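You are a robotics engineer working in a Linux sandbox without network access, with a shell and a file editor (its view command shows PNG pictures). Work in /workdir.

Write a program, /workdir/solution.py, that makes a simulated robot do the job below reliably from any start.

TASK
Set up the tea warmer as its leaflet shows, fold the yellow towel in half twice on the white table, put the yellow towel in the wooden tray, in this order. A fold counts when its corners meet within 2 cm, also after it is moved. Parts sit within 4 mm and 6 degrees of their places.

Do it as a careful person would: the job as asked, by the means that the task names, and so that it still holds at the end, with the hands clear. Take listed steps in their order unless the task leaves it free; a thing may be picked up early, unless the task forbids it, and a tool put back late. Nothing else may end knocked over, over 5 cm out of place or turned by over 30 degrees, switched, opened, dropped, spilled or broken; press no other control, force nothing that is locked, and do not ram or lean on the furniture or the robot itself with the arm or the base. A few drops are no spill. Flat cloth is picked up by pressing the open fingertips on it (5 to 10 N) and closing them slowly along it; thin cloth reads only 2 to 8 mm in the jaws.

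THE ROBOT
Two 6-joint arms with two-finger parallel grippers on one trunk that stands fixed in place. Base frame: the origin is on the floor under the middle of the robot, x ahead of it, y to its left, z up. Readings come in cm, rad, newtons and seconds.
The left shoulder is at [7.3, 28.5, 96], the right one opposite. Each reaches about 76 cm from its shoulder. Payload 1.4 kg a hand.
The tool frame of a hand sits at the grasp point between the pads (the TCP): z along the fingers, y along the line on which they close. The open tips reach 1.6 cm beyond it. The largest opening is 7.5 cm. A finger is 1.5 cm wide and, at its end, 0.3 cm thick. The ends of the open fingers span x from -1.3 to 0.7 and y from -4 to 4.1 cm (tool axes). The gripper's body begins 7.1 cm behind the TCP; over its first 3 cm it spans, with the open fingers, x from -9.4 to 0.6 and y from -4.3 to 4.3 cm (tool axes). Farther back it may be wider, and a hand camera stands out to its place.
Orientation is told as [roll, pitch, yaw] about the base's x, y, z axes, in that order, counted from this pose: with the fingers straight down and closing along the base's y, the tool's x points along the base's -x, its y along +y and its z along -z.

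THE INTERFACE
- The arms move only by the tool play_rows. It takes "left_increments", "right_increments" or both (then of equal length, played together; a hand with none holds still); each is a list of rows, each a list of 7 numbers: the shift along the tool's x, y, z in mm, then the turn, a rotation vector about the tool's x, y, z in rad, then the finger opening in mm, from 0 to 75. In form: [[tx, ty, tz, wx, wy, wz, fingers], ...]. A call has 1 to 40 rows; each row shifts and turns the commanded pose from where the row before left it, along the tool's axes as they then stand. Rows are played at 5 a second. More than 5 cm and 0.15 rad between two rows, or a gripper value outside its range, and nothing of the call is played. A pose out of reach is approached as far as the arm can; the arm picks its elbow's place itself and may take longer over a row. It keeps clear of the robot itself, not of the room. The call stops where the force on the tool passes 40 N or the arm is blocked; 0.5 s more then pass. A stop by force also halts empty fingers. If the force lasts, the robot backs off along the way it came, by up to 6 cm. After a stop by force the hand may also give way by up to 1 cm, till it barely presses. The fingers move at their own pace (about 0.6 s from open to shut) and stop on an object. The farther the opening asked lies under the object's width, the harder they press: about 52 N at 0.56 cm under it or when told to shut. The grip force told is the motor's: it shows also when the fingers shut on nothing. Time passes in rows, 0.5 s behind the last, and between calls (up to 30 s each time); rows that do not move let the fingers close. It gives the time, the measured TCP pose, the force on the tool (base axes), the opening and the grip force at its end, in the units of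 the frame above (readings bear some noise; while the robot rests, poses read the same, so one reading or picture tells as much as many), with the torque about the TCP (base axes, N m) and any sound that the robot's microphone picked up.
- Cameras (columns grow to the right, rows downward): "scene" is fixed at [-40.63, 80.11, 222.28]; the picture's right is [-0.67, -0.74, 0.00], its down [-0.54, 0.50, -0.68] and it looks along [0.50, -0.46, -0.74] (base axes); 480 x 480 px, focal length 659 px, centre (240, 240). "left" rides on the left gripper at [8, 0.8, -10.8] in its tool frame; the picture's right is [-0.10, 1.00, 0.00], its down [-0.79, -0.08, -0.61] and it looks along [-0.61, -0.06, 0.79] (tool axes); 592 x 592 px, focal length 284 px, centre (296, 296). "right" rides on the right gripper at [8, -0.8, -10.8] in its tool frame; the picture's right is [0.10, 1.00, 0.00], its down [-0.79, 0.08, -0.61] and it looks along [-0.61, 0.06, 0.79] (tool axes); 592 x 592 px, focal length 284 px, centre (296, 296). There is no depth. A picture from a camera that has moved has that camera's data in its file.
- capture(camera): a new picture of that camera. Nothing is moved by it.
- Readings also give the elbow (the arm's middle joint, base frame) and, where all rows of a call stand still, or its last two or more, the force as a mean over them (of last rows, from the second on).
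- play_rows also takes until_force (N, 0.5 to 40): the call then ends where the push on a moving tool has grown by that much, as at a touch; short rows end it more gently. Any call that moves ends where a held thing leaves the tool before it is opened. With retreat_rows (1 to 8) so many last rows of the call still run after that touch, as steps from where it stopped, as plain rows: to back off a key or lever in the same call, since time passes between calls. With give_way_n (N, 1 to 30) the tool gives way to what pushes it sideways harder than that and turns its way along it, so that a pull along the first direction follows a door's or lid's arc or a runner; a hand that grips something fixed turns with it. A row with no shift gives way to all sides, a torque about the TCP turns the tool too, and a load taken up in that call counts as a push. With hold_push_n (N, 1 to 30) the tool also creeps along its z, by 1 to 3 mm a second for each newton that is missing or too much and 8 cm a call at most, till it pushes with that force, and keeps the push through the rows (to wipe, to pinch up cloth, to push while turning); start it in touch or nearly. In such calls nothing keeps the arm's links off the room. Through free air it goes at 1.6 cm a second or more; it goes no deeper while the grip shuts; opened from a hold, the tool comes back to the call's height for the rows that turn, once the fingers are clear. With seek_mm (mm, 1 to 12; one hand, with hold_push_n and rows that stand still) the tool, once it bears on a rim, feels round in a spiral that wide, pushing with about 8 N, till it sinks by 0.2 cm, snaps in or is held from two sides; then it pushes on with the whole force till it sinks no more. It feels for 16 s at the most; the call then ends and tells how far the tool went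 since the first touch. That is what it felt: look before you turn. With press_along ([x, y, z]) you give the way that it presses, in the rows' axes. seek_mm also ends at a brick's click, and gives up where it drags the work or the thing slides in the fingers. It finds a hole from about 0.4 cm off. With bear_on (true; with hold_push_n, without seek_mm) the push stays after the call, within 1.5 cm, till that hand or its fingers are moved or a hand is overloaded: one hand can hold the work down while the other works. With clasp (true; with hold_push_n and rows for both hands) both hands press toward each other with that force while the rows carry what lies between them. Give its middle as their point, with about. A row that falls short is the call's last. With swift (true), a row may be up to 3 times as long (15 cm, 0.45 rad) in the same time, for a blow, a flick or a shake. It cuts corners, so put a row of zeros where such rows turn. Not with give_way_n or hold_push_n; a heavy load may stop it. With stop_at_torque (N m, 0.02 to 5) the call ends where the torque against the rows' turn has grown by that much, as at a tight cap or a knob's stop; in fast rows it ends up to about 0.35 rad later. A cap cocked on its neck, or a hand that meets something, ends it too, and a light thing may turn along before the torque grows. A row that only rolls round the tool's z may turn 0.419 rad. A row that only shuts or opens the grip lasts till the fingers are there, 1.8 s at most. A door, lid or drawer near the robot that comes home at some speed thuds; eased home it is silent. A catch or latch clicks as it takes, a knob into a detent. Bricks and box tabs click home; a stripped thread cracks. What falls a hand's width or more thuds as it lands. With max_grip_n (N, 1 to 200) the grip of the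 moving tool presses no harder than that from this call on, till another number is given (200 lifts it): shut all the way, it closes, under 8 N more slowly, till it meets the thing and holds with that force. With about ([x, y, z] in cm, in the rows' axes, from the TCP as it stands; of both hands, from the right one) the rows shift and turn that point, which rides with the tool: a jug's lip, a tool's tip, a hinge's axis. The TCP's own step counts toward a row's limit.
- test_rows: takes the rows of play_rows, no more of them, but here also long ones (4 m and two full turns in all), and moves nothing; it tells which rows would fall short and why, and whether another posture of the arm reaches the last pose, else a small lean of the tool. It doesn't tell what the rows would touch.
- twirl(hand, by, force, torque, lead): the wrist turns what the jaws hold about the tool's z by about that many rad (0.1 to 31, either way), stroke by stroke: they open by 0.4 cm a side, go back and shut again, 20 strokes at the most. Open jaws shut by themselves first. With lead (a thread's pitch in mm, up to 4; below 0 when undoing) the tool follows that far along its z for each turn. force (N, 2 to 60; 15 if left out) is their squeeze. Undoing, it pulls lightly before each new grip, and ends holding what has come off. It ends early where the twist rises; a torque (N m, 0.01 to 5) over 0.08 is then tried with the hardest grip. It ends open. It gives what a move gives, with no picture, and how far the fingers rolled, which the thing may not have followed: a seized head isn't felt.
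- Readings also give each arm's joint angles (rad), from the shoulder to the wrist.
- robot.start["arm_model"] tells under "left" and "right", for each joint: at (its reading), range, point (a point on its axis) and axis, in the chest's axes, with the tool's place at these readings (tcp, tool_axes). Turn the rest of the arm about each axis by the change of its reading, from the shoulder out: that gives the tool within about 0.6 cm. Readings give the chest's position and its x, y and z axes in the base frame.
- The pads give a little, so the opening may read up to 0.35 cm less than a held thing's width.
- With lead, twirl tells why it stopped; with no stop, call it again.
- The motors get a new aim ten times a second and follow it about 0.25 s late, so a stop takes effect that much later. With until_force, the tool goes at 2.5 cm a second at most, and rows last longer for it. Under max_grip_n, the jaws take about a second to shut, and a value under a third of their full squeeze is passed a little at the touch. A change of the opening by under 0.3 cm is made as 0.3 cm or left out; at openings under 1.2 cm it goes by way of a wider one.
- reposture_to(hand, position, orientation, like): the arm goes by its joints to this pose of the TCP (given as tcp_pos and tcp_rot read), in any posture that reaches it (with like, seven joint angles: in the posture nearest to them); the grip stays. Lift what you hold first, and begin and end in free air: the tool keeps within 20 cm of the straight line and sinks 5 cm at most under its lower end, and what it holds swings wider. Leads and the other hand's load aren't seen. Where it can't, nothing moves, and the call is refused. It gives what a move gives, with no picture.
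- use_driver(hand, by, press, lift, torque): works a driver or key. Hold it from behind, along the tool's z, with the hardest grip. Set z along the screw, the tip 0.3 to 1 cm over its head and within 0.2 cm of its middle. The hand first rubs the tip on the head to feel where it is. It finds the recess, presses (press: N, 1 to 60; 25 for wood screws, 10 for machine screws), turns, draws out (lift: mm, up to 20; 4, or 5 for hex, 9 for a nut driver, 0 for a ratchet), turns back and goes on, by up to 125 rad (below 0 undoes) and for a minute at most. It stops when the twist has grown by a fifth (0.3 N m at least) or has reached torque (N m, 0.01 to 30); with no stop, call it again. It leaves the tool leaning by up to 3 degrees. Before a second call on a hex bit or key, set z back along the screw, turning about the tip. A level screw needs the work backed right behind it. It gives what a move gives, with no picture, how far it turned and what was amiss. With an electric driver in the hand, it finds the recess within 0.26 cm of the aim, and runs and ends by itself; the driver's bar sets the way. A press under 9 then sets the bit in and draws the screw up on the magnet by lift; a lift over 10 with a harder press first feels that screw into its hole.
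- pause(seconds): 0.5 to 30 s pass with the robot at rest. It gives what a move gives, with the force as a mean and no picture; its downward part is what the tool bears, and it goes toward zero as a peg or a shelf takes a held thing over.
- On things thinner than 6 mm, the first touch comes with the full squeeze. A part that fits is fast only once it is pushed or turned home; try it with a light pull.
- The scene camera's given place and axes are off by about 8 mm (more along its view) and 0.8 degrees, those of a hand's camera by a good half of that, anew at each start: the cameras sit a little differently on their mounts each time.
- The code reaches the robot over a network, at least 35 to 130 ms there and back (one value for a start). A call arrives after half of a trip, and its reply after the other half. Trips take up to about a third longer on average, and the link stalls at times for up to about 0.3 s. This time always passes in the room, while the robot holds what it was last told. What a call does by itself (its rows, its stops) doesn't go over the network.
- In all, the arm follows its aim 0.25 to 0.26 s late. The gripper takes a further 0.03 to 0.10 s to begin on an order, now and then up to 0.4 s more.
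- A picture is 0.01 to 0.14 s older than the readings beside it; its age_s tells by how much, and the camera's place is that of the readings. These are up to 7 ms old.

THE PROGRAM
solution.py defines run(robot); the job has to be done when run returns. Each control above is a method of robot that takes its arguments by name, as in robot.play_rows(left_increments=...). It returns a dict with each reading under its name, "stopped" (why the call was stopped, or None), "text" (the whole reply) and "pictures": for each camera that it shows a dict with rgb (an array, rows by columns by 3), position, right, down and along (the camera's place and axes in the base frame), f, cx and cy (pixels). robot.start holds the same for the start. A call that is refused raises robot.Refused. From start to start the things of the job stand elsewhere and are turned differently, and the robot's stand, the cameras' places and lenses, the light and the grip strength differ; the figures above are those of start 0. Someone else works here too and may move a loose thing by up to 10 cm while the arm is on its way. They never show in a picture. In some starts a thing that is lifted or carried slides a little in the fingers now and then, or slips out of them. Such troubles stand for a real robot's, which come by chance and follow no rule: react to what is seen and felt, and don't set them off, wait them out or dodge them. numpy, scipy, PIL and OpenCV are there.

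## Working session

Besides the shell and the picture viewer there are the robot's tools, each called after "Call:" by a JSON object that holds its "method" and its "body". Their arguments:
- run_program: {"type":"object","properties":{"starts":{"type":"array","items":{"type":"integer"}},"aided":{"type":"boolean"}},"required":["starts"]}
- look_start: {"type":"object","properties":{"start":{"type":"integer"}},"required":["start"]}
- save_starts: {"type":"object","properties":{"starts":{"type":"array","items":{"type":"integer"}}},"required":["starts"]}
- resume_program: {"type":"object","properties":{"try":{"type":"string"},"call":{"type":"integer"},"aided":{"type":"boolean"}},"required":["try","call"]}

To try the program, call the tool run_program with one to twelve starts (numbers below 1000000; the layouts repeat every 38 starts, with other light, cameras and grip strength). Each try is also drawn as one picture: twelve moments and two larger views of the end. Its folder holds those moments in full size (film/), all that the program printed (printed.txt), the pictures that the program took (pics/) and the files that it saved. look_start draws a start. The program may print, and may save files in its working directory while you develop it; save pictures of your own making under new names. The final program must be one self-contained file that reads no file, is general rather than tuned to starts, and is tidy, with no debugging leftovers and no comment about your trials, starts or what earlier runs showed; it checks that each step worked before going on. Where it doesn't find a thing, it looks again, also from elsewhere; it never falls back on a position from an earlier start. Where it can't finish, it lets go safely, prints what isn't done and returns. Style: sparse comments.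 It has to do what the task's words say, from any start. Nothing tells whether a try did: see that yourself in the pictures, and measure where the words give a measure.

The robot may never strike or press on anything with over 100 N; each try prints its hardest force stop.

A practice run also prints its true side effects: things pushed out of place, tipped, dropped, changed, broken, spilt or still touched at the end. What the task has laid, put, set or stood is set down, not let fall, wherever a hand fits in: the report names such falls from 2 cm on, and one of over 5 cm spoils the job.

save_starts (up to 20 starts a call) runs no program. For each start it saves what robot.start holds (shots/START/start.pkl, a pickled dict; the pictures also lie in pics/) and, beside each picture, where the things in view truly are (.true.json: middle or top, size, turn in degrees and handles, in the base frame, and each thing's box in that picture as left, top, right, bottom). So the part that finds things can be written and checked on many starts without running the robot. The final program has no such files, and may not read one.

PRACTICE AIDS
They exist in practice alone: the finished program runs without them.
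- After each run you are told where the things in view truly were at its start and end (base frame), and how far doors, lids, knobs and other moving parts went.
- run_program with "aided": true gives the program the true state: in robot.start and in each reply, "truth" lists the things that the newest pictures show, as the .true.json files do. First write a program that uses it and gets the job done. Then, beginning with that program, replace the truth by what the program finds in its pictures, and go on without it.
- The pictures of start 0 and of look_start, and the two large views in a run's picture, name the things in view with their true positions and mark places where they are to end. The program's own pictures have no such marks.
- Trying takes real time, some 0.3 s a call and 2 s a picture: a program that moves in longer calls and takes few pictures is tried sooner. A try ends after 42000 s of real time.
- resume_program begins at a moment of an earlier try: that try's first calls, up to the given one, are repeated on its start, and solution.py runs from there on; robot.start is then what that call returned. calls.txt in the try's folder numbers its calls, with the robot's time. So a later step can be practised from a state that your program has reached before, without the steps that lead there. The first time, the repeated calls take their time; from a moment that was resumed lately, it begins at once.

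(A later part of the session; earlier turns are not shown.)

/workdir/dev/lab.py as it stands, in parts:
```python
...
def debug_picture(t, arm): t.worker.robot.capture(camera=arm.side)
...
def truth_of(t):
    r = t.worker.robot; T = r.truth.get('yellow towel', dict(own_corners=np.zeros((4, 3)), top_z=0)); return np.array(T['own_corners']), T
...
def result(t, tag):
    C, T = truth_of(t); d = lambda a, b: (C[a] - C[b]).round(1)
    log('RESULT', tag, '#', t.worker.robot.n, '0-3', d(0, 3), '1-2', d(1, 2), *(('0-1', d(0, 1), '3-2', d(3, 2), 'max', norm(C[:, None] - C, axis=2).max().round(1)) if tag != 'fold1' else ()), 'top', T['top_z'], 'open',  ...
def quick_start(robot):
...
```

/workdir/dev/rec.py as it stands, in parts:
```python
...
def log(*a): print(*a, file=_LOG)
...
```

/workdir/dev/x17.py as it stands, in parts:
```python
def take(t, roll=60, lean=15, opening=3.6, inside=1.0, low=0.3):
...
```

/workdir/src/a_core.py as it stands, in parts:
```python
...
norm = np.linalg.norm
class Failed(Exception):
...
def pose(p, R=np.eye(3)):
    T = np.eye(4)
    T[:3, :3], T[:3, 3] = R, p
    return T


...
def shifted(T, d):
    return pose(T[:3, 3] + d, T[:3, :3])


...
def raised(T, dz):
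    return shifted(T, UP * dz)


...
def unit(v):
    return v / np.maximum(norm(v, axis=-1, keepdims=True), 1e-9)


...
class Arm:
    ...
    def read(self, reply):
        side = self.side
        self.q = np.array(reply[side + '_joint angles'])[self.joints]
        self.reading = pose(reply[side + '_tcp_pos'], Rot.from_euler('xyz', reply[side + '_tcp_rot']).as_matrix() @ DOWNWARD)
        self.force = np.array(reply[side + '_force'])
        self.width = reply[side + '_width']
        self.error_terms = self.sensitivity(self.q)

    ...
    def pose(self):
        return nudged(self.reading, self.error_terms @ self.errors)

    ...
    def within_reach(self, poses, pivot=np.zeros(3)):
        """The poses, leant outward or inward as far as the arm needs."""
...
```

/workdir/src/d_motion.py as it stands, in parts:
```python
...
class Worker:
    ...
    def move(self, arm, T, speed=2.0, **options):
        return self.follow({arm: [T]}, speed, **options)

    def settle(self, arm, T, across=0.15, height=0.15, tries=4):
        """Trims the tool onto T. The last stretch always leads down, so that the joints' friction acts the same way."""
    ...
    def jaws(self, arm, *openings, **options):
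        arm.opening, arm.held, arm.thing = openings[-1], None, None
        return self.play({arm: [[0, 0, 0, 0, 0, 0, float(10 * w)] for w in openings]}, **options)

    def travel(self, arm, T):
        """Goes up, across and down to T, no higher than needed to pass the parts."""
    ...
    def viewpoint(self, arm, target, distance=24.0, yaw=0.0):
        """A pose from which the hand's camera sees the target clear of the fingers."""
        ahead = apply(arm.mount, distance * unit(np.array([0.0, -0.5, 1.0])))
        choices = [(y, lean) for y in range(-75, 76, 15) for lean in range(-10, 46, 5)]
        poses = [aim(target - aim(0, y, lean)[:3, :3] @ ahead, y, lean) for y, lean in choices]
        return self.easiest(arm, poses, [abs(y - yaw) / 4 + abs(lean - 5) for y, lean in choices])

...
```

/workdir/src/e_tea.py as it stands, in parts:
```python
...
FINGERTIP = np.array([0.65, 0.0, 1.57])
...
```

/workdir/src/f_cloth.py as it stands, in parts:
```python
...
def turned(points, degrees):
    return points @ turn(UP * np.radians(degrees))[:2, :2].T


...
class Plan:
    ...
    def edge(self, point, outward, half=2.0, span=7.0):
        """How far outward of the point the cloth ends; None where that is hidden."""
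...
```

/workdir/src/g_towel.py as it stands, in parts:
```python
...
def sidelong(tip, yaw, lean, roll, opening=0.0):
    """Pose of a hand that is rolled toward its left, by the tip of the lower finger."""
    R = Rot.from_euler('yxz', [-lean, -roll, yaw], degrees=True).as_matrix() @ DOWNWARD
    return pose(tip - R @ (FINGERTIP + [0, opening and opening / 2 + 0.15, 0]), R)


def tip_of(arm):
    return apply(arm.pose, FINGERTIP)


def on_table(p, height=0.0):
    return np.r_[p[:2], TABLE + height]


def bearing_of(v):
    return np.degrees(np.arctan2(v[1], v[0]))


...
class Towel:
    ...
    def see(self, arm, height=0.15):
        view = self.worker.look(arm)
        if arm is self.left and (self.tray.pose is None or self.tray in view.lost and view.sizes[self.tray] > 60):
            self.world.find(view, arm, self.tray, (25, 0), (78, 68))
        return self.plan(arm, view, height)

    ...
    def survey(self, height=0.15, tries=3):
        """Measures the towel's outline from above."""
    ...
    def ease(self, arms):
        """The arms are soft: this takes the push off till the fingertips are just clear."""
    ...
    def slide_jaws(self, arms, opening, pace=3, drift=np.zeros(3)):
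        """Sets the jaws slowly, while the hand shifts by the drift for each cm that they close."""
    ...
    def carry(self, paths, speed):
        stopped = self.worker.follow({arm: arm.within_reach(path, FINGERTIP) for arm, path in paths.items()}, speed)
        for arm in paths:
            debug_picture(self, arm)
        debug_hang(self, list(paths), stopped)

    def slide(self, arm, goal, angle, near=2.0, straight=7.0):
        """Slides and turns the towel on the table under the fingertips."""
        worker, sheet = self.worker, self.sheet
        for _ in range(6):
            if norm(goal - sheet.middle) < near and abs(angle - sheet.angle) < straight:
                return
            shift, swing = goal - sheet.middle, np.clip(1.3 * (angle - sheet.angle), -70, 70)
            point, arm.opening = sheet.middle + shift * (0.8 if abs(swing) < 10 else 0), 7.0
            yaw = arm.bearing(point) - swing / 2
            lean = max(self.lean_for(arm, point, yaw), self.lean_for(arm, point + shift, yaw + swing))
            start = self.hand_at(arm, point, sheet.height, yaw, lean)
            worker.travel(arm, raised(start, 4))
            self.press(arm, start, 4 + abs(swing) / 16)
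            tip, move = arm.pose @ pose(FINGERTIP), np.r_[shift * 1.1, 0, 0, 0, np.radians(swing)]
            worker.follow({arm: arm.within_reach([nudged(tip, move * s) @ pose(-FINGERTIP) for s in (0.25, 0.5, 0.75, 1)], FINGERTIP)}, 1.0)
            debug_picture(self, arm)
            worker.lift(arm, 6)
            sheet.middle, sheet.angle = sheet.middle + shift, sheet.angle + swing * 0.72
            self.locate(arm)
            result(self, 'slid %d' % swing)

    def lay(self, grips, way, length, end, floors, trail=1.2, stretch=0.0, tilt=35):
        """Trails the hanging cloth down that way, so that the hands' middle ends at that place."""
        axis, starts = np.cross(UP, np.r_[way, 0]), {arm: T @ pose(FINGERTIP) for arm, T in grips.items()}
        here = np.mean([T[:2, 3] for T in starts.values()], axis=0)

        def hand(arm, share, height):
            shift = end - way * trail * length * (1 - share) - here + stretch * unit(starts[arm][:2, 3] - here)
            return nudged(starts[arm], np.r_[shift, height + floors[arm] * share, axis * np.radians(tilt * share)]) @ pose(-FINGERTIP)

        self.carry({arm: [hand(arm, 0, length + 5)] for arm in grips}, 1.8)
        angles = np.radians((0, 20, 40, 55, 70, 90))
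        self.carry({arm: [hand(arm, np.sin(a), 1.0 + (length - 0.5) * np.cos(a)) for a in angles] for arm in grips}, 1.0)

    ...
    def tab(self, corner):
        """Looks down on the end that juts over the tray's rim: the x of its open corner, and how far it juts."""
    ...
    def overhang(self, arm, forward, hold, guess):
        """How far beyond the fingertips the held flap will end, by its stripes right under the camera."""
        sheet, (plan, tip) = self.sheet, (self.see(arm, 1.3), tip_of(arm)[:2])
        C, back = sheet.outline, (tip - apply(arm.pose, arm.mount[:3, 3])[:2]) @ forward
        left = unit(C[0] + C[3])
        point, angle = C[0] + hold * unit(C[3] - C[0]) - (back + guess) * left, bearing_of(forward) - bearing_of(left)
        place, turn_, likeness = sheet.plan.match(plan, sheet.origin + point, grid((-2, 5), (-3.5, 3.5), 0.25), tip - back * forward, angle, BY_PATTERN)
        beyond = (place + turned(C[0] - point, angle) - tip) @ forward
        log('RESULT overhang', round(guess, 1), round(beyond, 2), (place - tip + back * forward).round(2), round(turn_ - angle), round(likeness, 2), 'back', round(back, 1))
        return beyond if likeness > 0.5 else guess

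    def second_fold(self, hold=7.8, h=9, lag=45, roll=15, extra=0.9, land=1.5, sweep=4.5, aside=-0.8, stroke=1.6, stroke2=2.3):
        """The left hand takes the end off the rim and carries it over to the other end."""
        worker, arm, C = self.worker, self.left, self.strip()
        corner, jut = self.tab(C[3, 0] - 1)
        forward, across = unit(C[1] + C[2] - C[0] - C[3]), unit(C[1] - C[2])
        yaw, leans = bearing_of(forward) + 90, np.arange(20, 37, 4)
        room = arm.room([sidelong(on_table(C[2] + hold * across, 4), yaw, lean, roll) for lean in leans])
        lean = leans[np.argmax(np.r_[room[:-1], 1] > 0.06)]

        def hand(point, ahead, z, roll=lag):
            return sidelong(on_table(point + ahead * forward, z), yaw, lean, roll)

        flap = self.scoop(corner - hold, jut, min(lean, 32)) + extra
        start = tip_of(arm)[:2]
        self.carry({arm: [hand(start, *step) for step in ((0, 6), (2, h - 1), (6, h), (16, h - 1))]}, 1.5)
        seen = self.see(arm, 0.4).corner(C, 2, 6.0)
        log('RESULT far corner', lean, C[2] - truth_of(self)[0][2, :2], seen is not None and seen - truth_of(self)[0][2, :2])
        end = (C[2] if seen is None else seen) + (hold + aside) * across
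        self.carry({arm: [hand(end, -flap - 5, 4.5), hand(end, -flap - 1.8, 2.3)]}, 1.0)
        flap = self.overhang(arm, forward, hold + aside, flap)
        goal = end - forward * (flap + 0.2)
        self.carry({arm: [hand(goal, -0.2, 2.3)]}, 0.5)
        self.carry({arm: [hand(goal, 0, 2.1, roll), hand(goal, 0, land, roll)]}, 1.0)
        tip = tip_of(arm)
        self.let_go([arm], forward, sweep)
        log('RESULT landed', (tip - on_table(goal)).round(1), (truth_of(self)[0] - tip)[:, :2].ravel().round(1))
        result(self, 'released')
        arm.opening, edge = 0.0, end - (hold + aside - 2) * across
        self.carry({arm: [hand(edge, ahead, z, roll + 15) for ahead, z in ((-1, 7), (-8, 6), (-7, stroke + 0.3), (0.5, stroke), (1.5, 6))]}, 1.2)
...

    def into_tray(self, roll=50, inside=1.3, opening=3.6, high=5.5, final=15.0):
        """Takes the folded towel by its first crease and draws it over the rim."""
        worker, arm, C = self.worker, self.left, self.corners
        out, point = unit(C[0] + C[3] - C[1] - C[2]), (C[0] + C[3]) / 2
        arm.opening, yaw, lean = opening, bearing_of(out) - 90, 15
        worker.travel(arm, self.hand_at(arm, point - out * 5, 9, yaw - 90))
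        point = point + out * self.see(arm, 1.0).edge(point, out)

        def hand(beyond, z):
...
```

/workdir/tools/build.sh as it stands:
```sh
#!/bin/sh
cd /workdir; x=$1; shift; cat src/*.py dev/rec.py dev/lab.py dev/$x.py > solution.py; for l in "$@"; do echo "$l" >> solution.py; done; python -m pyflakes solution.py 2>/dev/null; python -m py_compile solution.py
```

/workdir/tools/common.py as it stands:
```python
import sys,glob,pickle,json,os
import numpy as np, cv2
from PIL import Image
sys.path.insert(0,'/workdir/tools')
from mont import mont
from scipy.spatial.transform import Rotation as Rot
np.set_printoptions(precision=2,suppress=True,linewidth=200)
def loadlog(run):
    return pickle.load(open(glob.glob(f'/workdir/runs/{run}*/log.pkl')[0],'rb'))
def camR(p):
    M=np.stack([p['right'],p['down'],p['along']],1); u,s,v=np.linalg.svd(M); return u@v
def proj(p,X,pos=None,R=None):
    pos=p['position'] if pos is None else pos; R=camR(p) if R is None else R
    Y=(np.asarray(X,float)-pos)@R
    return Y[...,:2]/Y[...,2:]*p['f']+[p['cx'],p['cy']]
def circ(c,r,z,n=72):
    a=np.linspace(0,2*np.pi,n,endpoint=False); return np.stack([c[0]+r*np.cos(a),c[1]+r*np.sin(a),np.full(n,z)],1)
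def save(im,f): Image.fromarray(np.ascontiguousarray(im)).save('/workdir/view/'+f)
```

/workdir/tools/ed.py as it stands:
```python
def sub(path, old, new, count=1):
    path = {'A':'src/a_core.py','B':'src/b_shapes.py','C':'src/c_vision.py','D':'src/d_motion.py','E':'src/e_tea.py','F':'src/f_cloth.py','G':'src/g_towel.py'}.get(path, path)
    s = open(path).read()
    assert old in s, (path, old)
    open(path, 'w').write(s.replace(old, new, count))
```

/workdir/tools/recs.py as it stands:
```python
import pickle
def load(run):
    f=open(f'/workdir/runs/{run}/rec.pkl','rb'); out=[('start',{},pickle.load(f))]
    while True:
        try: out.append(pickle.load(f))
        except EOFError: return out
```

View /workdir/view/m.png

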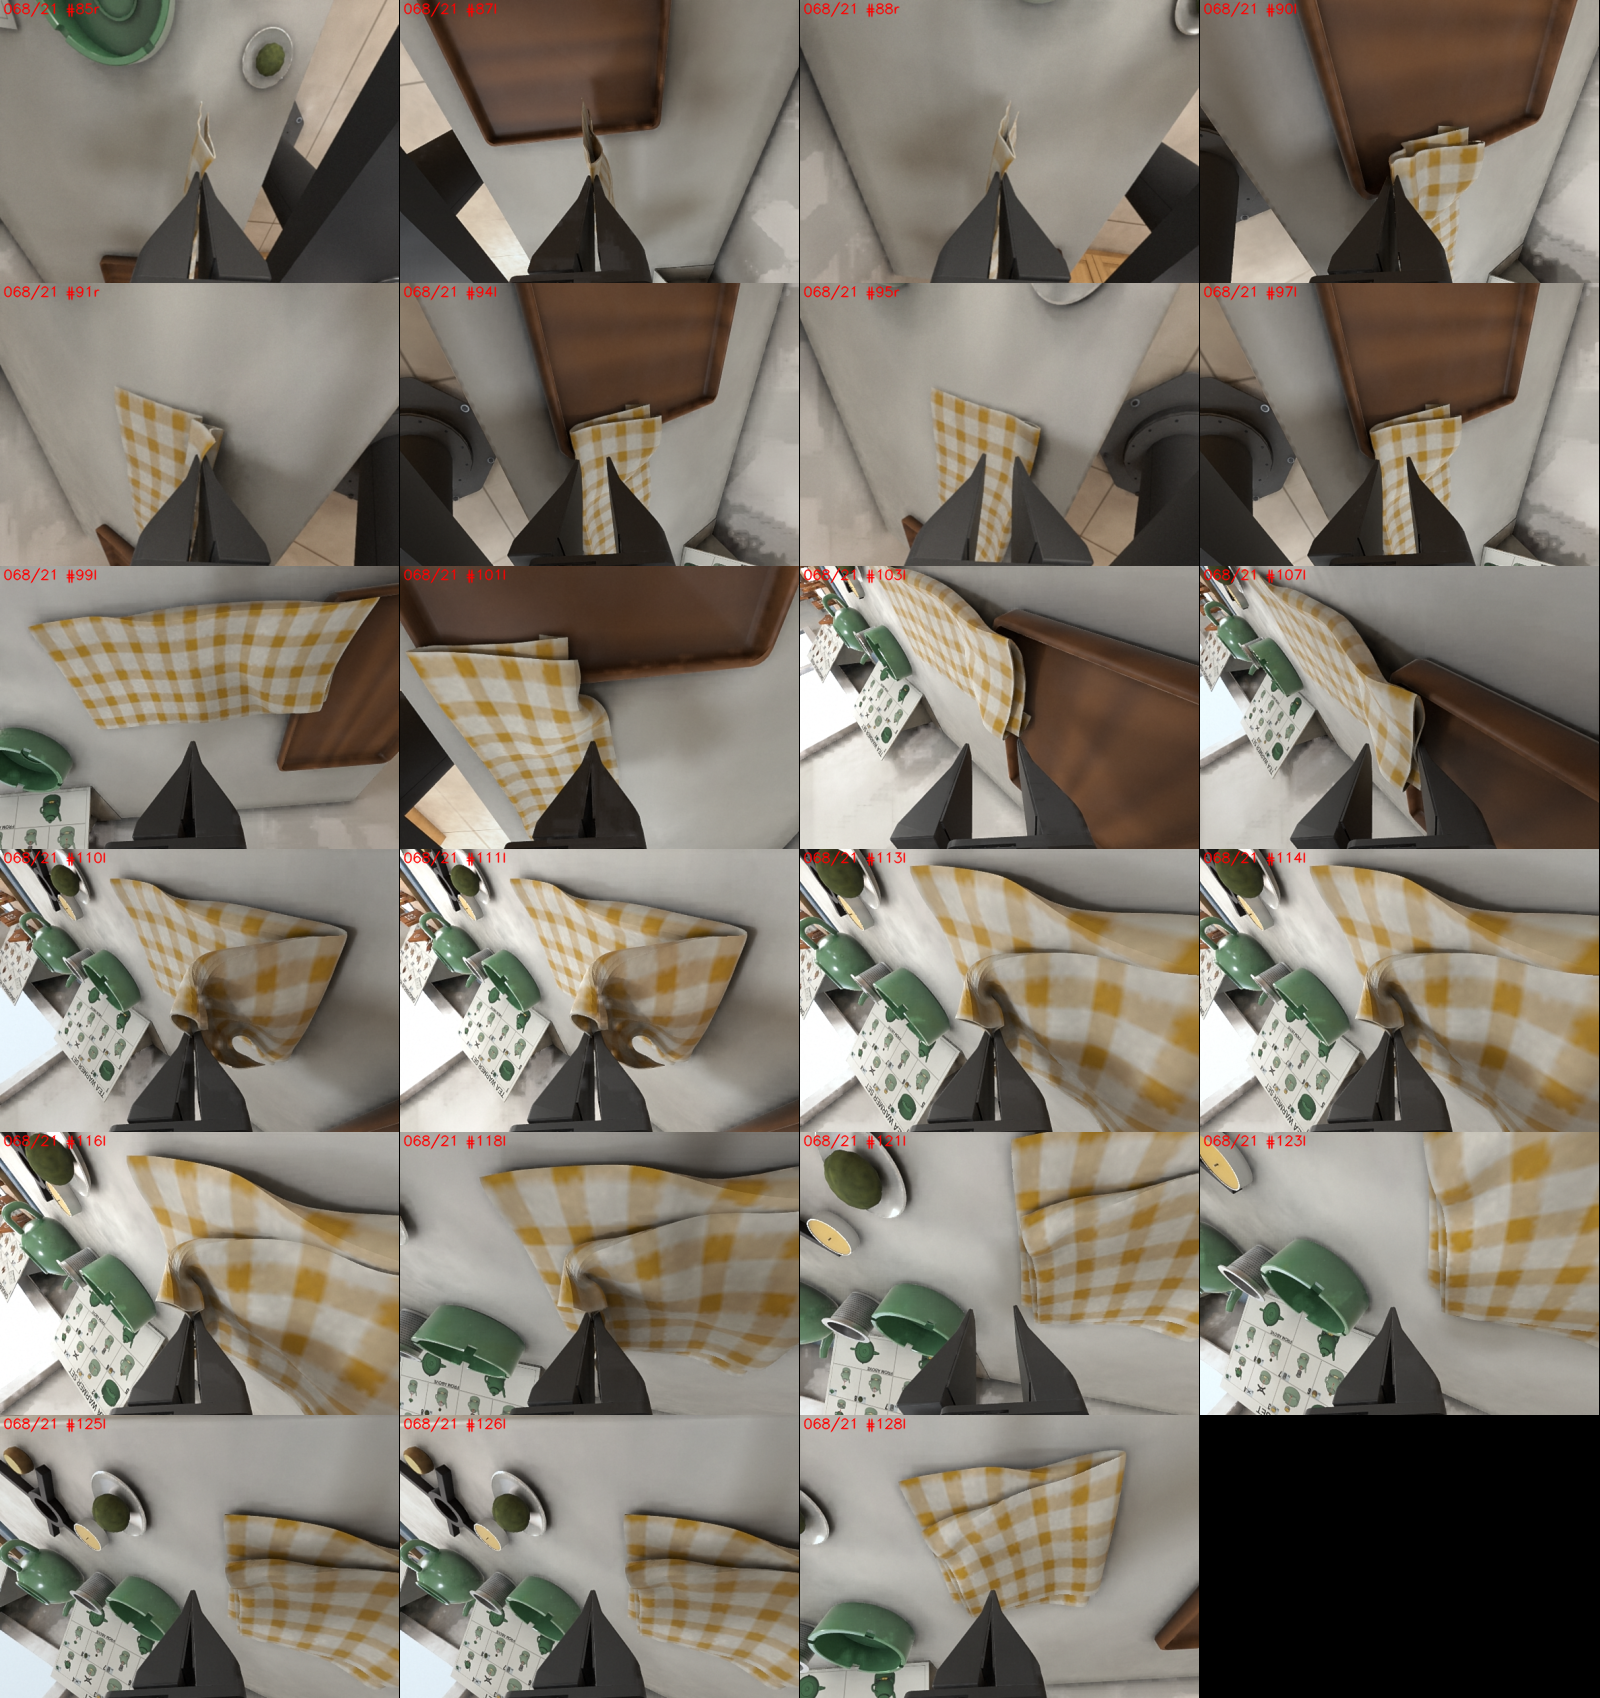

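```bash
cd /workdir; grep -A14 "turned #" runs/068_start21/dev.txt | cut -c1-190; grep -A5 "turned #" runs/068_start14/dev.txt | cut -c1-190; ls runs/068_start14/plan* | tail -2; python tools/pm.py 3 500 0,0,592,420 068_start21:161,164,p164,171 068_start14:133,136,p136 068_start3:151,p151
```

```text
RESULT turned # 162 0-3 [0.2 0.4 0.3] 1-2 [1.2 0.  0. ] 0-1 [ 0.4 -2.1  0.8] 3-2 [ 1.4 -2.5  0.5] max 2.9 top 75.9 open 0.3
STATE state3.pkl call 162
  #163 t302 l n26 [35.3  -9.61 85.1 ] [  1.  -8. -83.] F [-2.6, 4.1, -0.5] w 3.59 0.0    3.3s
   travel left [36.58 -7.34 84.61] -81 height 99.1 miss [ 0.08  0.14 -0.12]
  #164 capture {'camera': 'left'} 0.6s
     met warme:1.00/10  
  #165 t307 l n21 [34.9  -0.55 82.86] [-55.  -9.  17.] F [-0.2, 0.0, 0.5] w 3.59 0.1    2.7s
   travel left [35.63  1.04 81.58] 8 height 84.9 miss [-0.05  0.04 -0.16]
  #166 t308 l n2 [34.99 -1.31 79.8 ] [-54.  -9.  18.] F [-1.0, 1.1, 0.9] w 3.59 0.1    0.6s
  #167 t310 l n3 [34.95 -1.29 78.06] [-54.  -9.  18.] F [0.8, 0.6, 0.8] w 3.59 0.0    0.7s
  #168 t312 l n6 [35.42 -3.92 78.3 ] [-54.  -9.  18.] F [-0.9, 1.0, 0.0] w 3.59 0.0    2.5s
  #169 t316 l n10 [35.45 -3.95 78.25] [-54.  -9.  18.] F [0.3, -0.6, 0.9] w 0.0 41.4 {'max_grip_n': 200}   9.6s
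RESULT taken 0.0
RESULT taken # 169 0-3 [0.2 0.4 0.3] 1-2 [1.2 0.  0. ] 0-1 [ 0.4 -2.1  0.8] 3-2 [ 1.4 -2.5  0.5] max 2.9 top 75.9 open 0.3
  #170 t321 l n25 [39.26 22.02 81.27] [-53. -11.  11.] F [-0.5, -1.7, -0.6] w 0.0 41.1    3.4s
RESULT turned # 134 0-3 [-0.1  0.3  0.2] 1-2 [ 1.   0.  -0.1] 0-1 [-0.4  0.5  0.7] 3-2 [0.7 0.2 0.4] max 1.0 top 76.6 open 0.28
STATE state3.pkl call 134
  #135 t253 l n29 [50.83 -7.14 85.17] [  4. -39. -97.] F [1.7, -1.5, 1.0] w 3.6 0.0    3.7s
   travel left [51.42 -6.69 84.63] -94 height 99.1 miss [ 0.26 -0.05 -0.16]
  #136 capture {'camera': 'left'} 0.6s
     wide warmer 0.19 0.85
runs/068_start14/plan_133.jpg
runs/068_start14/plan_136.jpg
```

View /workdir/view/m.png

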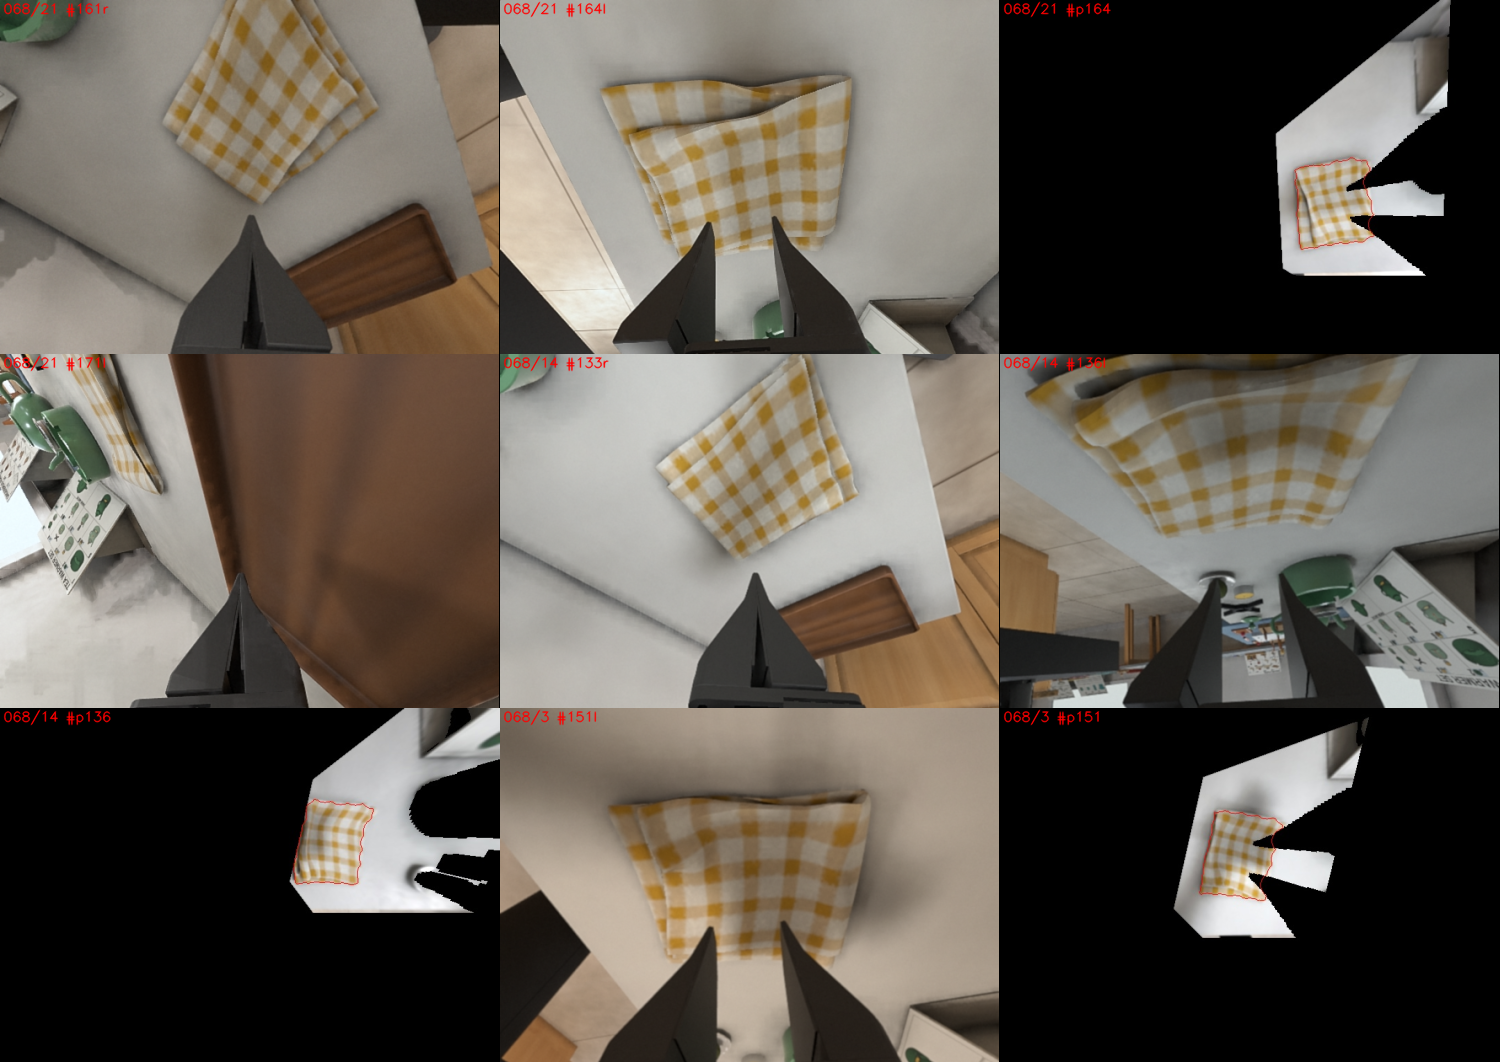

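```bash
cd /workdir; for d in runs/058_* runs/068_*; do echo == $d; grep -E "strip|RESULT (tab|scooped|landed|far)" $d/dev.txt | sed 's/  */ /g' | cut -c1-150; done; cat tools/dv.py
```

```text
== runs/058_start11
 strip [25.5 28.8 25.5 -5.6 40.8 -5.6 40.8 28.8] [39.2 31.3 40.3 -3.2 40.3 -4.2 39.6 30.1]
RESULT tab 40.6 2.3 true [39.2 39.6] [2.5 1.3] [1.7 3.8]
RESULT scooped 0.22 2.8 [6.5 2.4 0.9 6.9 0.6 1. ]
RESULT far corner 20 [ 0.5 -1.35] [-0.2 0.03]
RESULT landed [-0.1 -0.1 1.4] [ 6.1 -2.8 7.3 -2.2 7.3 -3.2 6.5 -2.2]
== runs/058_start14
 strip [ 41.6 14. 41.9 -20.9 57.3 -20.7 57. 14. ] [ 55.4 15.9 55.9 -18.6 56.1 -19.6 55.8 14.9]
RESULT tab 56.6 2.0 true [55.4 55.8] [1.86 0.86] [1.9 3.9]
RESULT scooped 0.24 2.4 [6.5 2.1 0.4 6.9 0.8 0.9]
RESULT far corner 36 [ 1.31 -1.23] [0.03 0.26]
RESULT landed [ 0.2 -0.3 2. ] [ 6.2 -4.3 6.6 -0.9 6.8 -1.9 6.5 -4.3]
== runs/058_start2
 strip [ 37.8 23.4 36.8 -10.8 51.9 -11.2 53. 23. ] [50.9 25.4 50.9 -8.8 50.9 -9.7 50.3 24.4]
RESULT tab 52.5 2.1 true [50.9 50.3] [2.34 1.32] [1.8 4.1]
RESULT scooped 0.24 2.6 [6. 2.2 1. 5.5 1. 1.2]
RESULT far corner 20 [ 1.04 -1.53] [ 0.5 -0.14]
RESULT landed [ 0.3 -0.1 1.9] [ 6.2 -3.8 6.1 -3.8 6.1 -4.7 5.8 -3.7]
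== runs/058_start34
 strip [41.2 34.5 39.1 0.2 54.8 -0.8 57. 34.6] [54.8 35. 53.2 0.7 53.5 -0.6 55.2 33.5]
RESULT tab 55.4 1.2 true [54.8 55.2] [ 0.38 -1.12] [4.1 3.5]
RESULT scooped 0.18 1.6 [ 7.3 0. 0.7 7.7 -1. -0.4]
RESULT far corner 20 [ 1.25 -0.26] [0.01 0.82]
RESULT landed [ 0.1 -0.2 1.7] [ 6.6 -1.8 6.4 -1.8 6.7 -3.2 5.3 10.4]
== runs/068_start14
 strip [ 41. 14.1 39.5 -19.8 54.8 -20.4 56.3 14.1] [ 55. 16. 54. -18.2 54.2 -19.1 55.2 15.7]
RESULT tab 56.0 2.6 true [55. 55.2] [1.81 1.51] [1.1 3.2]
RESULT scooped 0.24 2.8 [6.6 1.7 0.4 6.9 0.4 1.2]
RESULT far corner 36 [ 0.73 -1.32] [-0.14 0.3 ]
RESULT landed [-0. -0.2 1.7] [ 6.5 -4.3 6.9 -3.9 7. -4.9 6.8 -4.2]
== runs/068_start21
 strip [ 26.5 13.9 26.2 -20.1 41.5 -20.3 41.9 14.1] [ 35.8 15.5 40.2 -18.9 40.1 -20. 36.9 13.3]
RESULT tab 38.8 2.9 true [35.8 36.9] [ 1.38 -0.83] [1.1 2.3]
RESULT scooped 0.22 2.8 [ 4.6 1.4 -2.3 5.7 -0.7 -1.3]
RESULT far corner 20 [ 1.39 -0.16] [0.46 1.73]
RESULT landed [ 0.1 -0.3 1.6] [ 9.2 -3.3 6.4 -4.2 6.4 -5.4 9.4 -3.9]
== runs/068_start3
 strip [36.8 35.1 37.7 0.1 52.8 0.5 51.9 35. ] [51.1 36.5 51.3 2. 52.2 1.3 51.6 35.7]
RESULT tab 52.2 2.3 true [51.1 51.6] [1.38 0.59] [1.1 3.2]
RESULT scooped 0.26 2.8 [ 6.6 1.4 0.9 7.1 -0.3 1.1]
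RESULT far corner 20 [ 0.56 -0.81] [-0.1 0.77]
RESULT landed [ 0.1 -0.2 1.7] [ 5.4 -5.1 6.2 -5. 7.1 -5.8 6.1 -4.9]
== runs/068_start34
 strip [40.7 34.5 41.2 0.1 56.5 0.4 56. 34.7] [55. 36.3 55.1 2. 56. 1.4 55.6 35.9]
RESULT tab 56.2 2.5 true [55. 55.6] [1.7 1.29] [0.7 2.8]
RESULT scooped 0.29 2.8 [ 5.1 1.5 -2.4 6.4 1.9 0.2]
RESULT far corner 20 [ 0.65 -1.14] [-0.16 0.48]
RESULT landed [ 0.2 -0.2 1.7] [ 5.4 -4.5 6.2 -4.7 7. -5.3 6.2 -4.6]
import sys,os; sys.path.insert(0,'/workdir/tools')
from common import *
import time
def log(*a): print(*a)
for _f in sorted(glob.glob('/workdir/src/*.py')): exec(compile(open(_f).read(),_f,'exec'))
NAMES={'green tea warmer':'warmer','tealight':'tealight','cross grate':'grate','green teapot':'teapot','ginger piece':'ginger','steel infuser':'infuser','blooming tea ball':'ball','green teapot lid':'lid','little dish':'dish'}
def true_poses(truth):
    out={}
    for t in truth:
        if t['name'] in NAMES:
            n=NAMES[t['name']]; T=pose([*t['centre'][:2],74.42 if n=='ball' else 74.],turn(UP*np.radians(t['yaw'])))
            if n=='teapot': T=T@pose([-.18,0,0])
            out[n]=T
    return out
def shot_truth(s):
    out={}
    for f in glob.glob(f'/workdir/shots/{s}/pics/*.true.json'):
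        for t in json.load(open(f))['things']: out[t['name']]=t
    return list(out.values())
def overlay(view,edges=None,s=1,rows=400):
    im=cv2.resize(view.rgb[:rows],None,fx=s,fy=s,interpolation=cv2.INTER_CUBIC)
    for th,E in (edges or view.edges).items():
        T=th.place; u,n,a=image_normals(view,apply(T,E[:,:3]),E[:,3:6]@T[:3,:3].T)
        e,b=edge_offsets(view.image,u,n,E[:,6:],np.full(len(E),3.)); ok=(b>.04)&(abs(e)<.6+1.5*np.hypot(.35,.025*norm(a,axis=1)))
        for q,k in zip(u,ok): cv2.circle(im,(int(q[0]*s),int(q[1]*s)),1,(0,0,255) if k else (255,0,0),-1)
    return im
```

```bash
cd /workdir; for d in runs/058_start11 runs/058_start14 runs/058_start2 runs/068_start3 runs/068_start34 runs/068_start14; do echo $d; grep -B1 -A0 -E "RESULT overhang" $d/dev.txt | cut -c1-100 | grep RESULT; grep -B3 -m1 "RESULT overhang" $d/dev.txt | grep capture;  grep -B2 -m1 "RESULT scooped" $d/dev.txt | grep capture; done
```

```text
runs/058_start11
RESULT overhang 3.0 3.03 [1.35 0.15] -6 0.71 back 6.5
RESULT overhang 3.0 3.07 [1.4 0.1] -5 0.74 back 6.5
  #92 capture {'camera': 'left'} 0.6s
runs/058_start14
RESULT overhang 2.8 1.78 [0.05 1.15] -2 0.64 back 4.5
RESULT overhang 1.8 1.72 [0.2  0.25] -4 0.68 back 4.5
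  #100 capture {'camera': 'left'} 0.6s
  #93 capture {'camera': 'left'} 0.6s
runs/058_start2
RESULT overhang 2.8 4.47 [ 1.75 -1.55] 2 0.8 back 7.4
RESULT overhang 4.5 4.54 [1.75 0.  ] 0 0.68 back 7.3
  #101 capture {'camera': 'left'} 0.7s
  #94 capture {'camera': 'left'} 0.7s
runs/068_start3
RESULT overhang 3.6 5.17 [ 1.4  -1.35] -6 0.63 back 6.5
  #115 capture {'camera': 'left'} 0.7s
  #108 capture {'camera': 'left'} 0.8s
runs/068_start34
RESULT overhang 3.6 4.92 [ 1.4 -1.1] -4 0.68 back 7.4
  #145 capture {'camera': 'left'} 0.6s
  #138 capture {'camera': 'left'} 0.6s
runs/068_start14
RESULT overhang 3.6 4.22 [ 0.4 -0.4] 4 0.61 back 4.6
  #100 capture {'camera': 'left'} 0.6s
  #93 capture {'camera': 'left'} 0.6s
```

```bash
cd /workdir; python tools/pm.py 4 400 0,0,592,420 058_start11:92,95,99,103 058_start2:94,97,101,105 068_start3:108,111,115,119 068_start14:93,96,100,104
```

```text
(no output)
```

View /workdir/view/m.png

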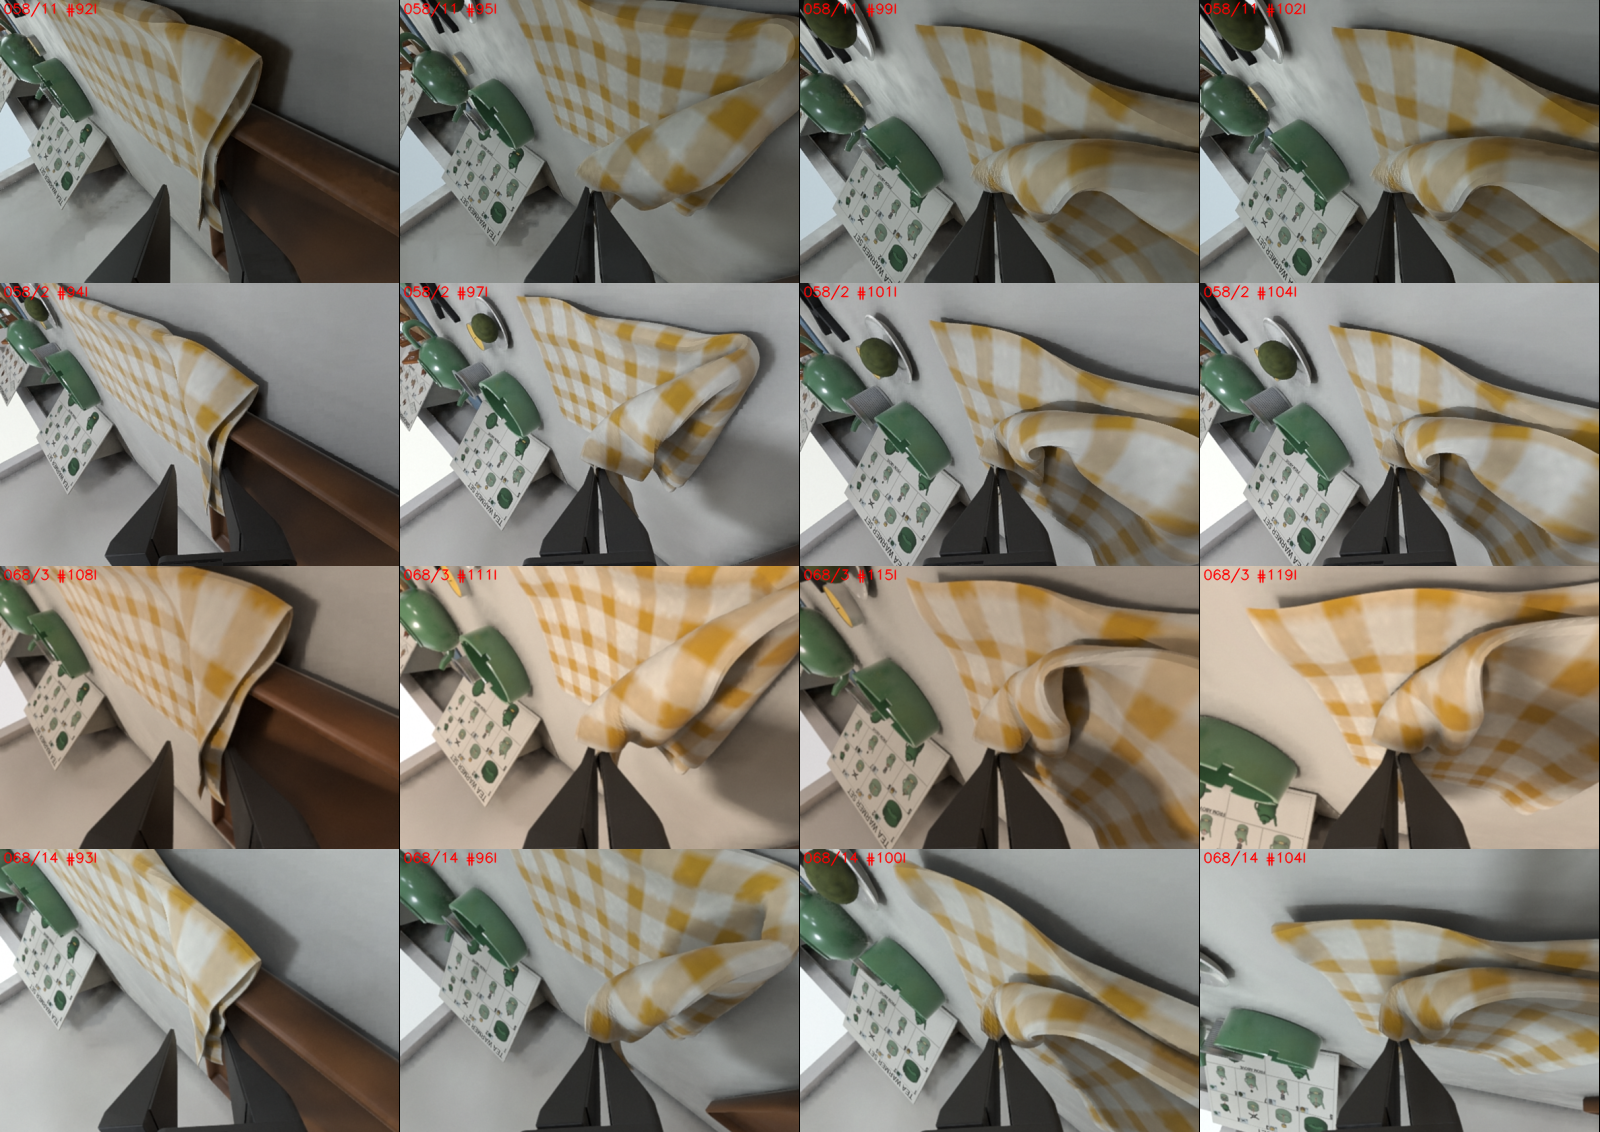

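```bash
cd /workdir; python - <<'E'
import sys; sys.path.insert(0,'tools')
from ed import sub
sub('G','np.clip(1.3 * (angle - sheet.angle), -70, 70)','np.clip(1.1 * (angle - sheet.angle), -60, 60)')
sub('G','''[hand(arm, 0, length + 5)] for arm in grips}, 1.8)
        angles = np.radians((0, 20, 40, 55, 70, 90))''','''[shifted(hand(arm, 0, length + 5.5), np.r_[-3 * way, 0])] for arm in grips}, 1.8)
        angles = np.radians((0, 20, 40, 55, 70, 90))''')
sub('G','extra=0.9, land=1.5, sweep=4.5, aside=-0.8,','extra=1.4, land=1.5, sweep=4.5, aside=-1.3,')
sub('G','''        corner, jut = self.tab(C[3, 0] - 1)
''','''        corner, jut = self.tab(C[3, 0] - 1)
        corner = (corner + C[3, 0]) / 2 if abs(corner - C[3, 0]) < 2 else C[3, 0]  # it may lie tucked under
''')
sub('G','goal = end - forward * (flap + 0.2)','goal = end - forward * (flap - 0.1)')
sub('G','if likeness > 0.5 else guess','if likeness > 0.4 else guess')
s=open('src/g_towel.py').read()
s=s[:s.index('    def into_tray')]+'''    def take(self, inside, opening=3.6, roll=50):
        """Slips one finger along the table under the folded towel's left side, and grips all its layers."""
        worker, arm, C = self.worker, self.left, self.corners
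        out, point = unit(C[0] + C[3] - C[1] - C[2]), (C[0] + C[3]) / 2
        arm.opening, yaw = 0.0, bearing_of(out) - 90
        worker.travel(arm, worker.viewpoint(arm, on_table(point - 2 * out), 22, yaw - 90))
        beyond = self.see(arm, 0.8).edge(point, out)
        if beyond is None:
            return False
        point, arm.opening = point + out * beyond, opening

        def hand(ahead, z):
            return arm.within_reach([sidelong(on_table(point + out * ahead, z), yaw, 15, roll, opening)], FINGERTIP)[0]

        worker.travel(arm, hand(2, 5))
        worker.move(arm, hand(1.2, 2))
        worker.settle(arm, hand(1.2, 0.6), 0.2, 0.3, 2)
        push, T = dict(hold_push_n=2, press_along=(-arm.pose[2, :3]).tolist()), arm.pose
        worker.jaws(arm, *[opening] * 6, **push)
        log('RESULT touched', round(beyond, 1), (arm.pose - T)[:3, 3], arm.force)
        worker.move(arm, shifted(arm.pose, np.r_[-out * (1.2 + inside), 0]), 0.5, **push)
        log('RESULT under', (arm.pose - T)[:3, 3], arm.force)
        debug_picture(self, arm)
        self.ease([arm])
        self.slide_jaws([arm], 0.0, 2)
        log('RESULT taken', arm.width); result(self, 'taken')
        if arm.width < 0.15:
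            worker.jaws(arm, opening, opening)
            worker.move(arm, hand(2, 5))
        return arm.width < 1

    def into_tray(self, roll=50, inside=1.8, high=5.5, final=15.5):
        """Draws the folded towel over the rim."""
        arm, lean = self.left, 15
        for deeper in (0, 0.5, 1.0):
            if self.take(inside + deeper):
                break
            self.survey(0.8)
        else:
            raise Failed('cannot get a hold on the folded towel')
        middle = self.tray.pose[0, 3]
        rim, inward = self.rim(np.clip(tip_of(arm)[0], middle - 1, middle + 1))

        def over(u, z, roll):
            return sidelong(on_table(rim + u * inward, z), bearing_of(inward) - 90, lean, roll)

        self.carry({arm: [raised(arm.pose, 1), over(-7, 3, roll), over(-2, high, roll), over(8, high, roll)]}, 1.2)
        result(self, 'on rim')
        self.carry({arm: [over(final + 0.8, high - 0.5, roll)]}, 1.2)
        result(self, 'inside')
        self.carry({arm: [over(final + 0.2, 3, 25), over(final, 1.8, 20)]}, 1.0)
        self.slide_jaws([arm], 1.6, 1)
        self.carry({arm: [shifted(arm.pose, np.r_[inward * u, z]) for u, z in ((1, 1.5), (3.5, 3.5), (5, 8))]}, 1.0)
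        log('RESULT tail', ((truth_of(self)[0][:, :2] - rim) @ inward).round(1), truth_of(self)[0][:, 2] - 74)
        self.corners = self.tray.pose[:2, 3] + turned(np.array([(-9, 8), (-9, -8), (9, -8), (9, 8)]), bearing_of(inward) - 90)
'''
open('src/g_towel.py','w').write(s)
sub('dev/lab.py',"""    log('RESULT', tag, '#', t.worker.robot.n, '0-3', d(0, 3), '1-2', d(1, 2), *(('0-1', d(0, 1), '3-2', d(3, 2), 'max', norm(C[:, None] - C, axis=2).max().round(1)) if tag != 'fold1' else ()), 'top', T['top_z'], 'open', T.get('lies_open'))""",
"""    log('RESULT', tag, '#', t.worker.robot.n, '0-3', d(0, 3), '1-2', d(1, 2)[:2], *(('flap', (C[0] + C[3] - C[1] - C[2])[:2].round(1) / 2, 'max', norm(C[:, None] - C, axis=2).max().round(1)) if tag != 'fold1' else ()), 'top', round(T['top_z'] - 74, 1))""")
E
tools/build.sh x13
```

```text
(no output)
```

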